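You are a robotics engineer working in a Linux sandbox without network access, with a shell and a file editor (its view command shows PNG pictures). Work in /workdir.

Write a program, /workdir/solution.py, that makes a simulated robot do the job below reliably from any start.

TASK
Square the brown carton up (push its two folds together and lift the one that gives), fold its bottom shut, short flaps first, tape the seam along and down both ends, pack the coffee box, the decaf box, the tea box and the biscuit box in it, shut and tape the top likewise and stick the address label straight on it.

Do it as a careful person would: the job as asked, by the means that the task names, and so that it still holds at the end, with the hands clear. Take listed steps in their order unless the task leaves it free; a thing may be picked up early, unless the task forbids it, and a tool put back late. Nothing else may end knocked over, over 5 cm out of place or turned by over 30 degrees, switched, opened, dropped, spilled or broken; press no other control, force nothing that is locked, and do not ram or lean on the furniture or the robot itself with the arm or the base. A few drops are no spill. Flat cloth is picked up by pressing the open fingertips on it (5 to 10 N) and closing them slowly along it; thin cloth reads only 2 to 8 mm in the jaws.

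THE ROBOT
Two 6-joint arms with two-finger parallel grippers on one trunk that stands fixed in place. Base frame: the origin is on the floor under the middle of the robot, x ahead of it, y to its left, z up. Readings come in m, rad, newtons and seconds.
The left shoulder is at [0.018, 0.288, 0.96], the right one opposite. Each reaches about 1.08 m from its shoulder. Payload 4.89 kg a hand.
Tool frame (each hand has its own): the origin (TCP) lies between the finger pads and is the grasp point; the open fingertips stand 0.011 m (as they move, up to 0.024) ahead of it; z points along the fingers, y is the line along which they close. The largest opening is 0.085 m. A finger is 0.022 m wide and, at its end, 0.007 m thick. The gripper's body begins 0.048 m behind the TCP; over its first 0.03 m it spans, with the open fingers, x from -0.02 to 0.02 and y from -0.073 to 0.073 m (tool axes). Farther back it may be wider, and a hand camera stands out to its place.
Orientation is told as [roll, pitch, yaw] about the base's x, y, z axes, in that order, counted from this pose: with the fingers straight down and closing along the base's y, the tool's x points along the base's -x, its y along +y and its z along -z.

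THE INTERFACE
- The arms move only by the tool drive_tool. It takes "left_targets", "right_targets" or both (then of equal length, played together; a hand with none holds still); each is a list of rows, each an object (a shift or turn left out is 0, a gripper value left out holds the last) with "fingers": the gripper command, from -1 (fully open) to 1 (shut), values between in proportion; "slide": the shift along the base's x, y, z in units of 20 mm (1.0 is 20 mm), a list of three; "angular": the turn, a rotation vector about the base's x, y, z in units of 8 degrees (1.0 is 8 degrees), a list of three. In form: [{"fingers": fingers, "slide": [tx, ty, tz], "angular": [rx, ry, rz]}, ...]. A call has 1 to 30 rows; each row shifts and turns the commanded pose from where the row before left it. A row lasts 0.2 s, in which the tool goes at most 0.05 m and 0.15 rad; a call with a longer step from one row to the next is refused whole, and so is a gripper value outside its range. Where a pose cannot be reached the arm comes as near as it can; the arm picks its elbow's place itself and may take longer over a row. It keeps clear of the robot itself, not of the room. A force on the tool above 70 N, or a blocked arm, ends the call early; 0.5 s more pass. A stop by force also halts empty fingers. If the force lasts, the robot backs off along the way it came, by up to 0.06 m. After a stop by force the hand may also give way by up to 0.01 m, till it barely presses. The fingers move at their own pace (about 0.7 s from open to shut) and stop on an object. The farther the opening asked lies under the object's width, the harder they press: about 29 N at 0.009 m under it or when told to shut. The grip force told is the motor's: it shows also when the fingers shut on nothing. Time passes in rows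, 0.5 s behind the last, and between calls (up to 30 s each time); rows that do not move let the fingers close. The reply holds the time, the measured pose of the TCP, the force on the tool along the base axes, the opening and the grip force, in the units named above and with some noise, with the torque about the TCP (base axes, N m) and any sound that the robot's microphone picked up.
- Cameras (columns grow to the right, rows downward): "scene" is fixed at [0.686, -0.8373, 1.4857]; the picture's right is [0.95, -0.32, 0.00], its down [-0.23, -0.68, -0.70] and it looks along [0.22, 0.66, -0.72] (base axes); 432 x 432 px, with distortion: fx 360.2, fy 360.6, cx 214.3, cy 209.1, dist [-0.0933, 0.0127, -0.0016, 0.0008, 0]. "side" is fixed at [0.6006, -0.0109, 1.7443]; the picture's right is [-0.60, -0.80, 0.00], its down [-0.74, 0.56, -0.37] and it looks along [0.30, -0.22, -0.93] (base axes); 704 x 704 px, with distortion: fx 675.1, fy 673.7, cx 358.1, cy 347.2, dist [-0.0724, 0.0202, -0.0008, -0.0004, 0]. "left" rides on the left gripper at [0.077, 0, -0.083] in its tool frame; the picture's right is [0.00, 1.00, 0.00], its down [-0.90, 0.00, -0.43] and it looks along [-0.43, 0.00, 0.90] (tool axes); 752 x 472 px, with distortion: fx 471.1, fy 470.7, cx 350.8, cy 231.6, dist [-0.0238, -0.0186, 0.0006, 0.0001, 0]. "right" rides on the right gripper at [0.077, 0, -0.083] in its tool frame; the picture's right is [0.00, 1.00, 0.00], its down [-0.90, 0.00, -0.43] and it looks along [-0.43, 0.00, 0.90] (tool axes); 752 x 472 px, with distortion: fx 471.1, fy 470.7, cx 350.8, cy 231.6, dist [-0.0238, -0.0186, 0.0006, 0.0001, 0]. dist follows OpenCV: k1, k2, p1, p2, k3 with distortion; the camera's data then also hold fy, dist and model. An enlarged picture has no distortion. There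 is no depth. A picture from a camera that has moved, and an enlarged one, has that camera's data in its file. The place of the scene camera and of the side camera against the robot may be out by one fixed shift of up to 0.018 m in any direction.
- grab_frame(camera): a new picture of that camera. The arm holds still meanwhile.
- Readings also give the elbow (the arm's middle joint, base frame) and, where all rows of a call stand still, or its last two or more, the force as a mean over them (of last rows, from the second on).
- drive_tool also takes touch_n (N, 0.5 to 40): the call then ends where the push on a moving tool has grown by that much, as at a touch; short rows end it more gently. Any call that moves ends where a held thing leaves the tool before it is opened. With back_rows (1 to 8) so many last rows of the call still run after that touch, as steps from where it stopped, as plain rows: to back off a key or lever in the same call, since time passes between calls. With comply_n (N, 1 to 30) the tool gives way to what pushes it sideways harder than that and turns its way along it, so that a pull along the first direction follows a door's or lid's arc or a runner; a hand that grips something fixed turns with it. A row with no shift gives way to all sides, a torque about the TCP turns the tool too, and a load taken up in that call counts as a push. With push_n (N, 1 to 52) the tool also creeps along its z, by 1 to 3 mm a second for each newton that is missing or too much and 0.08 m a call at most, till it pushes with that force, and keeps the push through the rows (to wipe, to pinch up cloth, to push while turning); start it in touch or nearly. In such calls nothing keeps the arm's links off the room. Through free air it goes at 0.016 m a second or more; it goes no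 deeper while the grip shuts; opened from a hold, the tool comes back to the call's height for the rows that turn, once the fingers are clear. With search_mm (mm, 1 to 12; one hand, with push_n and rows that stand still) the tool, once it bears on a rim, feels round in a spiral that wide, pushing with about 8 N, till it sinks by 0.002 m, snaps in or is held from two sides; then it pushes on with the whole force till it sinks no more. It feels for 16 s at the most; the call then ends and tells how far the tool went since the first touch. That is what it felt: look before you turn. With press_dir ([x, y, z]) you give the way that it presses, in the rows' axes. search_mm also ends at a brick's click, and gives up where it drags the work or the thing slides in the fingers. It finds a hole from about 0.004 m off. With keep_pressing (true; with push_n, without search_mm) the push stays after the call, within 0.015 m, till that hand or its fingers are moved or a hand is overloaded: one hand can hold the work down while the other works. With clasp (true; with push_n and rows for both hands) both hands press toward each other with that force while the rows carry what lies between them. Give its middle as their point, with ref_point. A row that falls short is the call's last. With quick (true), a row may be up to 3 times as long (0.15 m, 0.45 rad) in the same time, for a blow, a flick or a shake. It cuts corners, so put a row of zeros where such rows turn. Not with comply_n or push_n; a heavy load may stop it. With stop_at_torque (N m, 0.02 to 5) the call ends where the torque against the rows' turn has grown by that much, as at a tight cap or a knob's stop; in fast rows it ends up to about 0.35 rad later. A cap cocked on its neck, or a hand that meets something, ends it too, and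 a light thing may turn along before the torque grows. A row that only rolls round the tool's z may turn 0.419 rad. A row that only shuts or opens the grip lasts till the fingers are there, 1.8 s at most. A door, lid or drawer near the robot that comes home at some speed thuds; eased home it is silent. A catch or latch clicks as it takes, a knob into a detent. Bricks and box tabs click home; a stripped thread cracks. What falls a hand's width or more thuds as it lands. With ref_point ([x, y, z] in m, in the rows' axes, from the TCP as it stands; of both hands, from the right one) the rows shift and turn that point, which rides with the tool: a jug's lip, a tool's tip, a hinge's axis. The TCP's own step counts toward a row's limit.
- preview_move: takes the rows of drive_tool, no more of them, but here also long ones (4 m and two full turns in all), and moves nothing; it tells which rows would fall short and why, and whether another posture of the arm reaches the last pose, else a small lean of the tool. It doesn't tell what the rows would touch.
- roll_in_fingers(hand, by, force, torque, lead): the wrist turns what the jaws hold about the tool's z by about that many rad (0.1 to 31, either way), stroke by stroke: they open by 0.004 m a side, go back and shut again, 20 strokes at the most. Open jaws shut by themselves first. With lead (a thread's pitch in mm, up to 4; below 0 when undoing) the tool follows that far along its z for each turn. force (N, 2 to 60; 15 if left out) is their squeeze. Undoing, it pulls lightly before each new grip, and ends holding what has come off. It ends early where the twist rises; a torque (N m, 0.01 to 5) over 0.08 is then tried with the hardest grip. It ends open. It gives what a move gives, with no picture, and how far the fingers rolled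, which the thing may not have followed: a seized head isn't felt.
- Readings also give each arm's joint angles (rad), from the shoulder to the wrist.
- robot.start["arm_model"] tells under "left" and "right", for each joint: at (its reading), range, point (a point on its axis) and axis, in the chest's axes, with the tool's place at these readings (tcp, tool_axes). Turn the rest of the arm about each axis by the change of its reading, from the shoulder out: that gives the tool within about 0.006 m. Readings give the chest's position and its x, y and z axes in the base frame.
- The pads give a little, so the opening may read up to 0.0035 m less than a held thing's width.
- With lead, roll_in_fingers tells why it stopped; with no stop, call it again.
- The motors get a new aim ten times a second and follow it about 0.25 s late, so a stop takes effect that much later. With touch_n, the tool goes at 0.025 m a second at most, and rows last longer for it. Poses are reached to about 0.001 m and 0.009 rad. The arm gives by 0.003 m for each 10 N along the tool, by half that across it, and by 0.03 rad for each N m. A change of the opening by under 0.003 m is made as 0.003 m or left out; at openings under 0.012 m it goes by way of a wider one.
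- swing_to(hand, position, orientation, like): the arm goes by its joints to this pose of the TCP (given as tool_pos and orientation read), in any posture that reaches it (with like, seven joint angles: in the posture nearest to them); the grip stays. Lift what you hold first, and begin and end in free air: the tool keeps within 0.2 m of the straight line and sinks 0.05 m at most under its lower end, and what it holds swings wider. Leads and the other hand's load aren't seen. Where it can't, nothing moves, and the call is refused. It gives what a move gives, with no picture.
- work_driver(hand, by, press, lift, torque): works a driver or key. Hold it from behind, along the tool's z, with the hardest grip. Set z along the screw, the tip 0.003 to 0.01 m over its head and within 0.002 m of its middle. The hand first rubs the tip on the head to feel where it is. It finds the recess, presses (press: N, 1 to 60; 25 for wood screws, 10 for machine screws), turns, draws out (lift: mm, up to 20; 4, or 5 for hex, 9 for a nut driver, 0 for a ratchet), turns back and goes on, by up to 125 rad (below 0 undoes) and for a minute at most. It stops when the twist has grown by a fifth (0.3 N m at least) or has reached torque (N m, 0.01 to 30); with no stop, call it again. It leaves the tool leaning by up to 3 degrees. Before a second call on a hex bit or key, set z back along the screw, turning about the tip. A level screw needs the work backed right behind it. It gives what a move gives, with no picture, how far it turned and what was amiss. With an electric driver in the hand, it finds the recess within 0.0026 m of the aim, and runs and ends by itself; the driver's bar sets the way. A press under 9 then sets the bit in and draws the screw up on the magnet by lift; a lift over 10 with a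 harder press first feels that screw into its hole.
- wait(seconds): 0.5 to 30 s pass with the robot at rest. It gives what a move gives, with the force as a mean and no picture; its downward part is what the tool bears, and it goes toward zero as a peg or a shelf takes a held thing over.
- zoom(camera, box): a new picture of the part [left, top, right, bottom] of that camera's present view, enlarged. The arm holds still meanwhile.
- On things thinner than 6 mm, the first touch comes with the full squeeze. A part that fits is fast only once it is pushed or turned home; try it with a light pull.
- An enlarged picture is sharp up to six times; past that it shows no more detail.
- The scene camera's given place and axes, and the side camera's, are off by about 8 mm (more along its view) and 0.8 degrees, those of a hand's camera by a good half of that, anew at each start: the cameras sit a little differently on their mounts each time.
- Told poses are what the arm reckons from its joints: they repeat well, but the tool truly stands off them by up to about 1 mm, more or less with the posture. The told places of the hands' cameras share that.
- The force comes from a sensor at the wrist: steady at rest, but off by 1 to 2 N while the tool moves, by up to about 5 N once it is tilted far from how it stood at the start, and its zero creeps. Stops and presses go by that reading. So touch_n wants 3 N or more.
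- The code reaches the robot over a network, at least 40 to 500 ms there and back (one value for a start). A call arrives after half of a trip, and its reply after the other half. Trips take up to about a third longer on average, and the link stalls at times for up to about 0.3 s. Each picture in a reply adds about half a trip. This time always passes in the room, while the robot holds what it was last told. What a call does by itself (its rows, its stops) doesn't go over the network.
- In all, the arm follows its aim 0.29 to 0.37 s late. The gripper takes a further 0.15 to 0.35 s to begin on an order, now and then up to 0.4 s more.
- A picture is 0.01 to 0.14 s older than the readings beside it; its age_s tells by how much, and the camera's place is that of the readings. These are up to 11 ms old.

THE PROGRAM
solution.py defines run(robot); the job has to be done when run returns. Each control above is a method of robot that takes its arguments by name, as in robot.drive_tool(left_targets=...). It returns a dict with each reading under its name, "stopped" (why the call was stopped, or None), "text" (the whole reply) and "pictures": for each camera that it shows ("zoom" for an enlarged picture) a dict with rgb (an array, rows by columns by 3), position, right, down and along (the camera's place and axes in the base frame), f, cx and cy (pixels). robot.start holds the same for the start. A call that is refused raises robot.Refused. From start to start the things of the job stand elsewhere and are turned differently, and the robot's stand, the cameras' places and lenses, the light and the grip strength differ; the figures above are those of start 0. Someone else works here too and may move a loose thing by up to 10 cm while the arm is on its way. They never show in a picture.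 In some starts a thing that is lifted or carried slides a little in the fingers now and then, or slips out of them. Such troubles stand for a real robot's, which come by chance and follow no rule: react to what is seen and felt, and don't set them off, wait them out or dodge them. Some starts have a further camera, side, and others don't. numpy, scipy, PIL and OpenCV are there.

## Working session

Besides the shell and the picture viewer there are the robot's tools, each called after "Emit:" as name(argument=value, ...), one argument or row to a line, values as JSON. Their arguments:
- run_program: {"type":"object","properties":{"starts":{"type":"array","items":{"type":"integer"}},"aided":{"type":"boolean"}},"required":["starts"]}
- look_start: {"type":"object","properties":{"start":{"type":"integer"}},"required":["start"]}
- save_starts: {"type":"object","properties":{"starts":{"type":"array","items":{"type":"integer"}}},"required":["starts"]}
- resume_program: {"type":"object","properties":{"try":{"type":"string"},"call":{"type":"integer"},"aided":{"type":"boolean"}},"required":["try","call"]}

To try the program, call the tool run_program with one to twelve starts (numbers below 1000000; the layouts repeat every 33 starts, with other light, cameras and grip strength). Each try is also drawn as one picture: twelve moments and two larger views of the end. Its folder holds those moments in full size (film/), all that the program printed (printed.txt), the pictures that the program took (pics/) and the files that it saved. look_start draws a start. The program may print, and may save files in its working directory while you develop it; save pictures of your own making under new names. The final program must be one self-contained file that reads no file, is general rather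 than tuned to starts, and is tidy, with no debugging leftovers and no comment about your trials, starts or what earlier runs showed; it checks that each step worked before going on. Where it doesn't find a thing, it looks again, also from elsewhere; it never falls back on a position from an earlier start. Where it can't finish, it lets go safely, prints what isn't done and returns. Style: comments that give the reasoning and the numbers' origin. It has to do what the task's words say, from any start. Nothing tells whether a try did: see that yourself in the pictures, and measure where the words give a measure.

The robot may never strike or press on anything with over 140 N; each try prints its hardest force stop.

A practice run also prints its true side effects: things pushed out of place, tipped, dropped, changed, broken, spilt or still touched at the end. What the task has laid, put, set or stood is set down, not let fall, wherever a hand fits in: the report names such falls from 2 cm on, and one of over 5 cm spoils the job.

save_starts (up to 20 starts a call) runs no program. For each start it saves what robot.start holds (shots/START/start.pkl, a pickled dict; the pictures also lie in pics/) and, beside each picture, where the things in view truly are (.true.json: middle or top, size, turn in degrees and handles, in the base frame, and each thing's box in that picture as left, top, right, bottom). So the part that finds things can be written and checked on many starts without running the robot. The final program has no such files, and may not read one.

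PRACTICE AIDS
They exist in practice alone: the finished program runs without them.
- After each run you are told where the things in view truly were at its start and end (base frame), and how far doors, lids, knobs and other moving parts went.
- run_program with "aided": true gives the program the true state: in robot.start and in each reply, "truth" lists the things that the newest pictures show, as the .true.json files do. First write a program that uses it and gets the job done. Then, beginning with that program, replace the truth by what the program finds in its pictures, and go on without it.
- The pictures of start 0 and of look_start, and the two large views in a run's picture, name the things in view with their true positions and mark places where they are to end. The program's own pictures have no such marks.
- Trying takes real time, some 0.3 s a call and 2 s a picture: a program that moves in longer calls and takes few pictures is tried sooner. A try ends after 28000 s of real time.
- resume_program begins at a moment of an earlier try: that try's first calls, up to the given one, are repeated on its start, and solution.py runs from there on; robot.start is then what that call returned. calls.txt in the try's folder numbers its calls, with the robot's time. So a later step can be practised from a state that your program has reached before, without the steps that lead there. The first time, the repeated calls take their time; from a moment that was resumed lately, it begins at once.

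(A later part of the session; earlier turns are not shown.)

```bash
cd /workdir && cat src/b_arms.py; sed -n 440,560p src/d_job.py
```

```text
# ---------------------------------------------------------------- the arms

# Link lengths, first-joint positions and joint ranges (rad) from the robot's arm model.
UPPER_ARM, FOREARM, WRIST_OFFSET, WRIST, TOOL = 0.4254, 0.392, 0.134, 0.1, 0.242
SHOULDER = {hand: vec(0.06, 0.42 * SIDE[hand], 0.96) for hand in HANDS}
JOINT_LOW = vec(-2.95, -1.64, 0.05, -1.13, 0.15, -2.95)  # the wrist stays off its singularity
JOINT_HIGH = vec(2.95, 1.94, 2.84, 4.74, 2.95, 2.95)
ARM_MARGIN = 0.03  # the robot itself keeps its arms about this far apart
GIVE = 0.0004  # metres that a pressing hand and the carton give for each newton

Posture = namedtuple("Posture", "q slack elbow bend wrist normal")


def posture(hand, pose):
    """Joint angles (rad), spare reach and link positions of the elbow-up arm at a pose."""
    s = -SIDE[hand]
    z = pose.R[:, 2]
    wrist = pose.p - TOOL * z - SHOULDER[hand]
    heading = (math.atan2(wrist[1], wrist[0])
               - s * math.asin(min(1.0, WRIST_OFFSET / math.hypot(wrist[0], wrist[1]))))
    out = vec(math.cos(heading), math.sin(heading), 0)
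    normal = s * np.cross(Z, out)
    q5 = math.acos(np.clip(z @ normal, -1, 1))
    pitch = math.atan2(-z @ out, -z[2])
    link = math.cos(pitch) * out - math.sin(pitch) * Z
    bend = wrist - WRIST * link
    reach = math.hypot(bend @ out, bend[2])
    q3 = math.acos(np.clip((reach ** 2 - UPPER_ARM ** 2 - FOREARM ** 2) / (2 * UPPER_ARM * FOREARM), -1, 1))
    q2 = math.atan2(bend @ out, bend[2]) - math.atan2(FOREARM * math.sin(q3), UPPER_ARM + FOREARM * math.cos(q3))
    q4 = (q2 + q3 - pitch + 1.337) % (2 * math.pi) - 1.337
    q6 = s * math.atan2(-pose.R[:, 0] @ np.cross(z, link), -pose.R[:, 0] @ link)
    elbow = UPPER_ARM * (math.sin(q2) * out + math.cos(q2) * Z)
    return Posture(vec(s * heading, q2, q3, q4, q5, q6), UPPER_ARM + FOREARM - reach,
                   elbow + SHOULDER[hand], bend + SHOULDER[hand], wrist + SHOULDER[hand], normal)


def pose_from_joints(hand, q, opening=None):
    s = -SIDE[hand]
    out = vec(math.cos(s * q[0]), math.sin(s * q[0]), 0)
    normal = s * np.cross(Z, out)
    pitch = q[1] + q[2] - q[3]
    link = math.cos(pitch) * out - math.sin(pitch) * Z
    wrist = (SHOULDER[hand] + WRIST * link + WRIST_OFFSET * normal
             + UPPER_ARM * (math.sin(q[1]) * out + math.cos(q[1]) * Z)
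             + FOREARM * (math.sin(q[1] + q[2]) * out + math.cos(q[1] + q[2]) * Z))
    z = normal * math.cos(q[4]) - (math.sin(pitch) * out + math.cos(pitch) * Z) * math.sin(q[4])
    x = -math.cos(q[5]) * link - math.sin(s * q[5]) * np.cross(z, link)
    return Pose(wrist + TOOL * z, np.c_[x, np.cross(z, x), z], opening)


def in_reach(hand, pose, spare=0.012):
    arm = posture(hand, pose)
    return arm.slack > spare and bool(np.all(arm.q > JOINT_LOW) and np.all(arm.q < JOINT_HIGH))


def leaning_to_reach(hand, points, axes, opening, most=45):
    """The axes, tilted toward the shoulder no more than it takes to reach all the points."""
    back = SHOULDER[hand] - np.mean(points, axis=0)
    for tilt in range(0, most + 1, 3):
        tilted = rot(np.cross(Z, back), tilt) @ axes
        if all(in_reach(hand, tip_at(point, tilted, opening)) for point in points):
            return tilted
    raise Trouble(f"the {hand} arm does not reach {np.round(points[0], 2)}")


def rod(start, end, radius):
    """A row of balls that stands for a rounded rod."""
    count = int(np.linalg.norm(np.subtract(end, start)) / (0.8 * radius)) + 2
    return np.c_[np.linspace(start, end, count), np.full(count, radius)]


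def placed(balls, origin, axes):
    return np.c_[balls[:, :3] @ axes.T + origin, balls[:, 3]]


def hand_balls(opening):
    """The gripper with its camera, in the tool's axes."""
    tip = tip_length(opening)
    parts = [rod((0, 0, -0.23), (0, 0, -0.1), 0.04), rod((0, -0.02, -0.07), (0, 0.02, -0.07), 0.022),
             [(0.08, 0, -0.102, 0.026)], rod((-0.042, 0, -0.11), (-0.042, 0, -0.095), 0.017)]
    knuckle = np.interp(opening, [0, OPEN], [0.043, 0.056])
    for s in (1, -1):
        parts += [rod((0, s * knuckle, -0.08), (0, s * knuckle, -0.055), 0.02),
                  rod((0, s * knuckle, -0.05), (0, s * (opening / 2 + 0.014), tip - 0.047), 0.017),
                  rod((0, s * (opening / 2 + 0.004), tip - 0.04), (0, s * (opening / 2 + 0.003), tip - 0.009), 0.009)]
    return np.vstack(parts)


def arm_balls(hand, pose, load=None):
    """The whole arm at a pose, with what it carries (balls in the tool's axes)."""
    arm = posture(hand, pose)
    inward, link = arm.normal, (arm.wrist - arm.bend) / WRIST
    forearm_end = arm.bend - 0.127 * inward
    gripper = hand_balls(pose.w) if load is None else np.vstack([hand_balls(pose.w), load])
    return np.vstack([rod(SHOULDER[hand] + 0.138 * inward, arm.elbow + 0.138 * inward, 0.056),
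                      rod(arm.elbow, arm.elbow + 0.15 * inward, 0.06), rod(arm.elbow, forearm_end, 0.044),
                      [(*forearm_end, 0.066)], rod(forearm_end, arm.bend, 0.044),
                      rod(arm.bend - 0.025 * link, arm.wrist + 0.015 * link, 0.046),
                      placed(gripper, pose.p, pose.R)])


def ball_gap(first, second):
    distance = np.linalg.norm(first[:, None, :3] - second[None, :, :3], axis=2)
    return float((distance - first[:, 3:] - second[:, 3]).min())


class Arms:
    """Drives both hands through absolute poses and keeps track of what the robot was told."""

    def __init__(self, robot):
        self.robot, self.reply = robot, robot.start
        self.aim = {hand: self.pose(hand)._replace(w=OPEN) for hand in HANDS}
        self.load = dict.fromkeys(HANDS)  # balls of what each hand carries
        self.empty = {}                   # the opening under which that is gone
        self.lost_at = None               # where a hand was when it last lost something
        self.pressing = {}                # hands that are to keep bearing on the work
        self.heard = set()                # sounds, since this was last emptied

    def pose(self, hand):
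        turn = Rotation.from_euler("xyz", self.reply[f"{hand}_orientation"]).as_matrix()
        return Pose(np.array(self.reply[f"{hand}_tool_pos"]), turn @ DOWN, self.opening(hand))

    def force(self, hand):
        return np.array(self.reply[f"{hand}_wrist_force"])

    def opening(self, hand):
        return self.reply[f"{hand}_gripper_width"]

    def follow(self, paths, step=0.04, turn=7.0, touch=None, settle=False):
        """Drive hands through lists of poses together. Tells whether a touch ended it.

        step and turn are the most that one row (0.2 s) may go, so they set the speed.
        With settle, rows of rest are added, over which the robot averages the force.
        """
        for hand in paths:
            self.pressing.pop(hand, None)
        count = max(map(len, paths.values()))
        paths = {hand: list(path) + [path[-1]] * (count - len(path)) for hand, path in paths.items()}
        rows = self._split(paths, step, turn)
        rows += rows[-1:] * (3 if settle else 0)
        interruptions = 0
        while rows:
            batch, rows = rows[:30], rows[30:]
            stop = self._send(batch, touch)
            if stop is None:
                continue
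            if "force on the tool changed" in stop:
                self._press_again()
                return True
            # Two parted fingers that leave a surface are reported as having lost something, and a
            # row that passes near the other arm can fall short; both only need carrying on.
            interruptions += 1
            if not ("held thing" in stop or "out of reach" in stop) or interruptions > 5:
                raise Trouble(stop)
            self._press_again()
            rest = batch[int(re.search(r"row (\d+)", stop).group(1)) - 1:] + rows or batch[-1:]
            rows = self._split({hand: [row[hand] for row in rest] for hand in paths}, step, turn)
        return False

    def go(self, hand, pose, **how):
        return self.follow({hand: [pose]}, **how)

    def shift(self, hand, by, **how):
        return self.go(hand, moved(self.aim[hand], by), **how)

    def grip(self, hand, opening):
        self.go(hand, self.aim[hand]._replace(w=opening))
        return self.opening(hand)

    def feel(self, hand, expected, way, within=0.016, force=4.0):
        """Feel along a way for a surface expected at a pose. Gives how much farther it lay, or None."""
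        if not self.follow({hand: [moved(expected, -way * within), moved(expected, way * within)]}, step=0.004, touch=force):
            return None
        return float((self.aim[hand].p - expected.p) @ way)

    def bear(self, hand, pose, way, force, zero, give=GIVE, tries=5):
        """Go to a pose, then along a way until the hand presses with a force, and keep pressing.

        zero is the force reading in free air. Gives how far the pose had to be corrected.
        """
        extra = 0.0
        for attempt in range(tries):
            self.go(hand, moved(pose, way * extra), step=0.006, settle=True)
            missing = force - (zero - self.force(hand)) @ way
            if abs(missing) < max(0.8, 0.15 * force) or attempt == tries - 1:
                break
            extra += np.clip(missing * give, -0.006, 0.006)
        if missing > 0.6 * force:
            raise Trouble(f"the {hand} hand finds nothing to press on")
        self.pressing[hand] = self.aim[hand]
        return extra

    def take(self, hand, width, opening, balls):
        """Close the jaws to an opening. Tells whether they stop on a thing of that width, which is then carried.

        The pads give up to 2 mm on these things, and empty jaws end within 1 mm of what is asked.
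        """
        self.empty[hand] = max(width - 0.003, opening + 0.0015)
        if self.empty[hand] < self.grip(hand, opening) < width + 0.003:
            self.load[hand] = balls
        return self.load[hand] is not None

    def _press_again(self):
        """A stop makes both arms yield, so a hand that was pressing has to lean in again."""
        if self.pressing:
            self._send([dict(self.pressing)], None)

    def _split(self, paths, step, turn):
        rows, last = [], {hand: self.aim[hand] for hand in paths}
        for goal in zip(*paths.values()):
            goal = {hand: pose if pose.w is not None else pose._replace(w=last[hand].w)
                    for hand, pose in zip(paths, goal)}
            shifts = {hand: goal[hand].p - last[hand].p for hand in paths}
            turns = {hand: rotvec(goal[hand].R @ last[hand].R.T) for hand in paths}
            count = max(1, *(math.ceil(max(np.linalg.norm(shifts[hand]) / step,
                                           np.linalg.norm(turns[hand]) / math.radians(turn))) for hand in paths))
            for share in np.arange(1, count + 1) / count:
                rows.append({hand: Pose(last[hand].p + shifts[hand] * share,
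                                        Rotation.from_rotvec(turns[hand] * share).as_matrix() @ last[hand].R,
                                        goal[hand].w) for hand in paths})
            last = goal
        return rows

    def _send(self, batch, touch):
        """One call of the robot. Gives the reason why it ended early, or None."""
        call = {} if touch is None else {"touch_n": touch}
        for hand in batch[0]:
            poses = [self.aim[hand]] + [row[hand] for row in batch]
            call[f"{hand}_targets"] = [{"slide": ((pose.p - last.p) / 0.02).tolist(),
                                        "angular": (np.degrees(rotvec(pose.R @ last.R.T)) / 8).tolist(),
                                        **({"fingers": 1 - 2 * pose.w / OPEN} if pose.w != last.w else {})}
                                       for last, pose in zip(poses, poses[1:])]
        self.reply = self.robot.drive_tool(**call)
        self.aim.update(batch[-1])
        lines = self.reply["text"].splitlines()
        self.heard.update(word for line in lines if line.startswith("heard") for word in re.findall(r"\w+", line))
        stop = next((line for line in lines if line.startswith("stopped") or "out of reach" in line), None)
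        if stop:  # the robot now takes the measured poses for the commanded ones
            for hand in HANDS if self.reply["stopped"] else batch[0]:
                self.aim[hand] = self.pose(hand)._replace(w=self.aim[hand].w)
        for hand in HANDS:
            if self.load[hand] is not None and (stop and "held thing" in stop and f"({hand}" in stop
                                                or self.opening(hand) < self.empty[hand]):
                self.load[hand], self.lost_at = None, self.pose(hand).p
                raise Trouble(f"the {hand} hand has lost what it carried")
        return stop

    def apart(self, hand, pose):
        """The gap that the other arm leaves to a hand at a pose."""
        return ball_gap(arm_balls(hand, pose._replace(w=self.aim[hand].w if pose.w is None else pose.w), self.load[hand]),
                        arm_balls(OTHER[hand], self.aim[OTHER[hand]], self.load[OTHER[hand]]))

    def route(self, hand, goal, obstacles, margin=0.012):
        """Poses that lead to the goal clear of the obstacles and the other arm, or None.

        The joints move evenly from pose to pose, which keeps them within their ranges. Where
        the direct way is blocked, both ends are lifted, and then also drawn toward the shoulder.
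        """
        start = self.aim[hand]
        goal = goal if goal.w is not None else goal._replace(w=start.w)
        other = arm_balls(OTHER[hand], self.aim[OTHER[hand]], self.load[OTHER[hand]])
        widest = max(start.w, goal.w) if self.load[hand] is None else self.opening(hand)

        def gaps(pose):
            balls = arm_balls(hand, pose._replace(w=widest), self.load[hand])
            return vec(ball_gap(balls, other) - 0.02, *(block.gap(balls) for block in obstacles))

        def between(first, second):
            q0, q1 = posture(hand, first).q, posture(hand, second).q
            count = int(max(np.abs(q1 - q0).max() / 0.08, np.linalg.norm(second.p - first.p) / 0.03)) + 1
            return [pose_from_joints(hand, q, goal.w) for q in np.linspace(q0, q1, count + 1)[1:]]

        def raised(pose, height, drawn):
            point = pose.p + drawn * unit((SHOULDER[hand] - pose.p) * (1, 1, 0))
            point[2] = max(point[2], height)
            axes = leaning_to_reach(hand, [point + pose.R[:, 2] * tip_length(goal.w)], pose.R, goal.w)
            return Pose(point, axes, goal.w)

        if not in_reach(hand, goal, 0.004):
            return None
        # An end that already lies closer than the margin may keep that distance.
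        needed = np.minimum(margin, np.minimum(gaps(start), gaps(goal)) - 0.003)
        low = min(start.p[2], goal.p[2])
        for drawn, lift in itertools.product(((0, 0), (0.12, 0), (0, 0.12), (0.12, 0.12), (0.25, 0.25)),
                                             (0, 0.05, 0.1, 0.16, 0.22, 0.3, 0.38)):
            try:
                stops = [start, raised(start, low + lift, 0), raised(start, low + lift, drawn[0]),
                         raised(goal, low + lift, drawn[1]), raised(goal, low + lift, 0), goal]
            except Trouble:
                continue
            path = [pose for first, second in zip(stops, stops[1:])
                    if np.linalg.norm(first.p - second.p) > 1e-6 or not np.allclose(first.R, second.R)
                    for pose in between(first, second)]
            if all(np.all(gaps(pose) >= needed) for pose in path):
                return path[:-1] + [goal]
        return None


        self.set_down(pose, BOXES[name][1] + 0.012, lowest=floor - CARD)  # any lower, it would stand on the bench
        self.boxes[name], pose = Box(place, BOXES[name]), pose._replace(w=arms.aim[hand].w)
        arms.follow({hand: [self.above(hand, pose, rim - 0.07), self.above(hand, pose, rim + 0.01)]}, step=0.02)
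        self.boxes[name] = self.find_box(name, [self.snap(hand)], [(self.inside(), floor)]) or self.boxes[name]

    def pack(self):
        """Two stacks of two on the carton's middle line: only there do the knuckles fit in."""
        self.settle()
        for name in list(BOXES)[len(self.packed):]:
            for _ in range(10):
                if self.in_carton(self.boxes[name]) and (self.lies_well(self.boxes[name]) or not self.box_grasps(name)):
                    break
                self.clear([centred_block(self.carton, 0.15, 0.22, 0.1)])
                grasps = self.box_grasps(name, upright=True)
                if not grasps:
                    self.move_box(name, [self.work_zone()])
                elif self.take_box(name, next(iter(grasps)), upright=True):
                    self.put_in()
            else:
                raise Trouble(f"the {name} box could not be packed")
            del self.boxes[name]
            self.packed.append(name)

    # ------------------------------------------------------------ squaring

    def choose_spot(self):
        """As far to the right, away from the boxes, as the left arm and the gun allow."""
        edge = self.bench.place
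        for y in np.arange(-0.2, 0.1, 0.01):
            spot = Place(edge.at(WORK_INSET, y), WORK_YAW)
            farthest = spot.pose(Pose(vec(0, -0.04, 0.13), rot(Z, -90) @ DOWN))  # the left hand, packing
            fold = Block(spot, (-0.14, -0.31, 0), (0.14, 0, 0.1)).foot()
            if in_reach(LEFT, farthest, 0.016) and min(block.gap(fold) for block in gun_blocks(self.gun)) > 0.01:
                return spot
        raise Trouble("no room to work in")

    def bring_flat(self):
        """Slide the flat carton to the work spot, under a fingertip of each hand."""
        arms, goal = self.arms, self.spot.shifted(y=-HALF_WIDE)
        fixed = [*gun_blocks(self.gun), centred_block(self.label, 0.11, 0.11, LABEL_HEIGHT)]
        for _ in range(6):
            ways = [[self.carton.toward(goal, share, share ** late) for share in np.linspace(0, 1, 13)]
                    for late in (1, 2, 4, 0.5)]
            way = max(ways, key=lambda places: min(0.01, *(block.gap(flat_block(place).foot())
                                                           for place in places[1:] for block in fixed)))
            self.clear([self.work_zone()] + [centred_block(place, 0.27, 0.39, 0.1) for place in way[2::2]])
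            self.see_carton(Shape("flat"))
            if self.carton.near(goal, 0.015, 4):
                return
            if not self.carton.near(way[0], 0.025, 8):
                continue
            way = [Place(place.origin + (self.carton.origin - way[0].origin) * (1 - share), place.yaw)
                   for place, share in zip(way, np.linspace(0, 1, 13))]
            paths = {}
            for hand in HANDS:
                tips = [place.at(0, SIDE[hand] * 0.16, 0.009) for place in way]
                axes = leaning_to_reach(hand, tips + [tips[0] + Z * 0.05], end_axes(hand, 8), 0.0)
                paths[hand] = [tip_at(tip, axes, 0.0) for tip in tips]
                self.travel(hand, moved(paths[hand][0], Z * 0.05))
            for hand in HANDS:
                lower = arms.feel(hand, paths[hand][0], -Z)
                if lower is None:
                    raise Trouble("the flat carton is not felt")
                paths[hand] = [moved(pose, -Z * (lower + 14 * GIVE)) for pose in paths[hand]]
            arms.follow({hand: paths[hand][:1] for hand in HANDS}, step=0.003)
            arms.follow(paths, step=0.008)
            arms.follow({hand: [moved(paths[hand][-1], Z * 0.06)] for hand in HANDS}, step=0.02)
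            self.carton = goal
        raise Trouble("the flat carton does not come to the work spot")

    def open_up(self):
        """Push the folds together and swing the right one, which is hinged to the upper layer, up.

        The left fingertips' edge bears on the lower layer and the right one's on the upper:
        pushed at other heights, the flat card only closes more tightly.
        """
        arms, place, pair = self.arms, self.carton, 0.05
        is_flat = self.shape.kind == "flat"
        first, gap = (13, 0.008) if is_flat else (self.shape.shear, 0.005)
        fold = gap + HALF_LONG + HALF_WIDE * (1 if is_flat else cos(first))

        def fingers(hand, y, z, tilt):
            return place.pose(edge_at(vec(0, y, z), end_axes(hand, tilt), pair))

        def backstop(y, tilt):  # the fingers' outer corners stay on the bench as they tilt
            return fingers(LEFT, y, 2 * HALF_FINGER * sin(tilt) + sag[LEFT] - 0.0003, tilt)

        def swung(angle, radius):
            return fingers(RIGHT, fold + 0.003 - 2 * HALF_LONG - radius * cos(angle), CARD + radius * sin(angle),
                           np.interp(angle, [80, 110], [12, 0]))

        sag, tilts = {}, {LEFT: 8, RIGHT: 12} if is_flat else {LEFT: 8}
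        beside = {hand: fingers(hand, SIDE[hand] * fold, 2 * HALF_FINGER * sin(tilt), tilt) for hand, tilt in tilts.items()}
        for hand in beside:
            self.travel(hand, self.above(hand, beside[hand], 0.07))
        for hand in beside:
            lower = arms.feel(hand, beside[hand], -Z, within=0.02)
            if lower is None or lower < -0.003:  # it stands on the card: the carton has been moved
                return arms.follow({h: [moved(arms.aim[h], Z * 0.06)] for h in beside})
            sag[hand] = -lower
        arms.go(LEFT, backstop(fold, 8), step=0.003)
        if is_flat:
            right = fold - 2 * HALF_FLAT
            arms.feel(RIGHT, fingers(RIGHT, right, 0.0095 + sag[RIGHT], 12), place.axes[:, 1], 2 * gap + 0.002, 5)
            self.shape = Shape("tube", shear=first)
            # A lift of 12 mm takes the layers past their dead point; about 18 N then opens them.
            arms.go(RIGHT, fingers(RIGHT, right + 0.005, 0.0095 + sag[RIGHT], 12), step=0.003)
            arms.go(RIGHT, fingers(RIGHT, right + 0.006, 0.0215, 12), step=0.004)
            arms.follow({LEFT: [backstop(fold - 0.005, 8)], RIGHT: [fingers(RIGHT, right + 0.011, 0.0215, 12)]}, step=0.001)
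            arms.follow({LEFT: [backstop(fold, 8)], RIGHT: [fingers(RIGHT, right + 0.006, 0.0265, 12)]}, step=0.001)
        else:
            self.travel(RIGHT, swung(first, 0.19))
            arms.go(RIGHT, swung(first, 0.1465), step=0.005)
        # A radius 3 mm short keeps the edge in the fold. At 7 mm short it presses with 15 N, and the
        # bench's friction then holds the 2.5 N of the creases when the left hand has to make way.
        angles = span(first, 96, 4)
        arms.follow({LEFT: [backstop(fold + np.interp(a, [40, 96], [0.002, 0.006]), np.interp(a, [40, 75, 96], [8, 19, 30]))
                            for a in angles], RIGHT: [swung(a, np.interp(a, [65, 88], [0.1465, 0.143])) for a in angles]})
        arms.pressing[RIGHT] = arms.aim[RIGHT]
        away = moved(arms.aim[LEFT], place.axes @ vec(0, 0.01, 0.01))
        arms.follow({LEFT: [away, moved(away, place.axes @ vec(0, 0.02, 0.06)), moved(away, place.axes @ vec(0, 0.14, 0.2))]})
```

```bash
cd /workdir && cat dev/build.py; cat dev/fake.py | head -150
```

```text
"""build.py final | dev [--eyes] [--from RUN STEP] [--last K] [--exp file]"""
import sys,glob,re,base64,pickle,py_compile
a=sys.argv[1:]
src=''.join(open(f).read() for f in sorted(glob.glob('/workdir/src/[a-z]_*.py')))
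if a[0]=='dev':
    D=dict(truth='--eyes' not in a,call=0,state='',first=0,last=int(a[a.index('--last')+1]) if '--last' in a else 99)
    if '--from' in a:
        r,k=a[a.index('--from')+1:][:2]; d=glob.glob(f'/workdir/runs/{r}*')[0]
        D['call']=int(re.search(rf'=== step {k} .* at call (\d+)',open(d+'/log.txt').read()).group(1)); D['first']=int(k)
        D['state']=base64.b64encode(open(f'{d}/state_{k}.pkl','rb').read()).decode()
        print('resume',d,'call',D['call'])
    if '--pic' in a:
        r,k=a[a.index('--pic')+1:][:2]; d=glob.glob(f'/workdir/runs/{r}*')[0]; T=pickle.load(open(d+'/truths.pkl','rb'))
        D['call']=int(k); D['state']=base64.b64encode(T[int(k)]['job']).decode(); D['first']=int(a[a.index('--first')+1]) if '--first' in a else 0
        print('resume',d,'call',k)
    L=pickle.load(open('/workdir/dev/lay2.pkl','rb')); L={i:dict(edge=float(l['edge']),left=float(l['left']),right=float(l['right']),flat=[float(x) for x in l['flat']]) for i,l in L.items()}
    src+=open('/workdir/dev/hook.py').read()+f'\nDEV={D!r}\nLAYOUTS={L!r}\n'
    if '--exp' in a: src+=open(a[a.index('--exp')+1]).read()
if a[0]=='final': src=re.sub(r'(?m)^ *self\.last = .*\n','',src)
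open('/workdir/solution.py','w').write(src); py_compile.compile('/workdir/solution.py',doraise=True)
"""Kinematics-only stand-in: runs the whole job on the 33 layouts, checks reach and arm gaps."""
import sys,glob,pickle,traceback,time; sys.path.insert(0,'/workdir/dev')
import common
src=''.join(open(f).read() for f in sorted(glob.glob('/workdir/src/[a-d]_*.py')))
exec(compile(src,'src','exec'))
LAY=pickle.load(open('/workdir/dev/lay2.pkl','rb'))
import os
NOISE=float(os.environ.get('NOISE',0)); TILT=float(os.environ.get('TILT',0))
class FakePic:
    def without(s,p): return s
class FakeEyes:
    def __init__(s,robot): s.job=None; s.height=0.74
    def picture(s,*a): return FakePic()
    def bench(s,p): return Block(Place((s.L['edge']+s.rng.uniform(-1.5,0.5)*NOISE,0,0.74),0),(0,s.L['right'],-0.04),(0.8,s.L['left'],0))
    def find(s,name,p,area,parts=None):
        if parts is not None and parts[0][:,2].min()>0.005: return Place((0,0,0.74),0),0.0
        if area.high[0]<0.5: return Place((*area.place.origin[:2],0.74),area.place.yaw or (s.L[name][2] if name in('gun','label') else 0)),0.9
        l=s.L['flat' if name=='carton' else name]; return Place((*(np.array(l[:2])+s.rng.uniform(-1,1,2)*NOISE),0.74),l[2]),0.9
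    def gun(s,p,area): return Place((*s.L['gun'][:2],0.74),s.L['gun'][2]),'flat'
    def carton(s,p,edge,guess,shapes):
        if len(shapes)==5: return guess,shapes[s.job.state]
        return guess,shapes[0]
    def gun_grasp(s,p,pose): return Pose(GUN_GRIP,rot(Y,-TILT)@DOWN,0.0)
    def label(s,p,guess,parts): return guess
    def __getattr__(s,n): return lambda *a,**k: True
class FakeArms(Arms):
    def __init__(s,robot):
        super().__init__(robot); s.worst={}; s.stage=''; s.calls=0; s.rows=0; s.w={}
    def pose(s,h): return s.aim[h] if hasattr(s,'aim') else super().pose(h)
    def force(s,h): return np.zeros(3)
    def opening(s,h):
        if not hasattr(s,'aim'): return OPEN
        w=s.aim[h].w
        return 0.022 if w==0 else w+0.003
    def note(s,k,v):
        if v<dict(slack=0.003,joint=-0.01,arms=0.035).get(k,0.003):
            st=[f for f in traceback.extract_stack() if f.filename=='src' and f.name not in('follow','go','travel','shift','both','drive','above','look','press','dab')][-1]
            k=k+'@'+st.name[:12]
            if v<s.worst.get(k,(9,))[0]: s.worst[k]=(v,st.lineno)
    def _send(s,batch,touch):
        s.heard.add('rip'); s.calls+=1; s.rows+=len(batch)
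        for row in batch:
            s.aim.update(row); B={h:arm_balls(h,s.aim[h],s.load[h]) for h in HANDS}
            for h in row:
                k=posture(h,row[h]); s.note('slack',k.slack); s.note('joint',min((k.q-JOINT_LOW).min(),(JOINT_HIGH-k.q).min()))
                if s.job.bench:
                    n=len(hand_balls(row[h].w))+(0 if s.load[h] is None else len(s.load[h]))
                    s.note('arm-obst',min(b.gap(B[h][:-n]) for b in s.job.obstacles()))
                    o=[centred_block(s.job.label,0.1,0.11,LABEL_HEIGHT)]+(gun_blocks(s.job.gun)[1:] if s.job.gun else [])
                    s.note('hand-fixed',min(b.gap(B[h][-n:]) for b in o))
            if s.job.carried and s.job.carried.name=='gun' and s.aim[RIGHT].p[2]>0.85: s.level=max(getattr(s,'level',0),-s.aim[RIGHT].R[2,2])
            s.note("arms",ball_gap(arm_balls(LEFT,s.aim[LEFT]),arm_balls(RIGHT,s.aim[RIGHT]))); s.note("loads",ball_gap(B[LEFT],B[RIGHT]))
    def feel(s,hand,expected,way,within=0.012,force=4):
        s.go(hand,moved(expected,-way*within),step=0.02); s.go(hand,expected); return 0.0
    def bear(s,hand,pose,way,force,zero,give=GIVE,tries=5):
        s.go(hand,moved(pose,-way*force*GIVE*0.7)); s.pressing[hand]=s.aim[hand]; return 0.0
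class Rb: pass
Eyes=FakeEyes; Arms=FakeArms
def one(i):
    r=Rb(); r.start=common.load(i); t=time.time()
    job=Job(r); job.eyes.L=LAY[i]; job.arms.job=job; moves=[]
    for f in ('move_box','drag_box','slide_aside'):
        def wrapf(f,g=getattr(job,f)): return lambda *a:(moves.append(f[0]+(a[0][0] if a else '')),g(*a))[1]
        setattr(job,f,wrapf(f))
    msg='ok'; job.eyes.job=job; job.eyes.rng=np.random.default_rng(i+int(os.environ.get('SEED',0))); job.state=0
    def after(f,st):
        g=getattr(job,f)
        def h(*a):
            r=g(*a); job.state=st(a); return r
        setattr(job,f,h)
    after('fold_long_flap',lambda a:3); after('lay_tape',lambda a:4); after('tip_over',lambda a:0)
    ru=job.gun_way
    def rolled(*a):
        r=ru(*a); g='g%.0f'%wrap(np.degrees(np.arctan2(-r[11].R[1,0],-r[11].R[0,0]))-a[0].yaw)+'/%.0f'%((r[-1].p-r[11].p)[2]*100) if len(r)>12 else 'gLEVEL'
        if g not in moves: moves.append(g)
        return r
    job.gun_way=rolled
    job.search_box=lambda name,p:Box(Place((*p[:2],0.74),job.boxes[name].place.yaw),BOXES[name])
    try:
        for name,step in job.steps(): step()
    except Trouble as e: msg=f'{name}: {e} '+'>'.join(f.name for f in traceback.extract_tb(e.__traceback__)[1:])
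    OK={'arms@fold_short_f':0.008,'arms@fold_long_fl':-0.012,'arms@fold':0.018,'hand-fixed@take_gun':-0.004,'hand-fixed@grip':-0.004,'arms@stick_label':0.028}
    w={k:v for k,v in job.arms.worst.items() if v[0]<OK.get(k,9)}
    return f"{i} e={LAY[i]['edge']:.2f} y0={job.spot.origin[1] if job.spot else 0:.2f} {','.join(moves)} lv={getattr(job.arms,'level',0):.2f} n={job.arms.calls} {time.time()-t:.0f}s "+' '.join(f"{k}:{v[1]}={v[0]*1000:.0f}" for k,v in w.items())+' | '+msg
if __name__=='__main__':
    from multiprocessing import Pool
    ids=[int(a) for a in sys.argv[1:]] or range(33)
    with Pool(2) as p:
        for o in p.imap(one,ids): print(o,flush=True)
```

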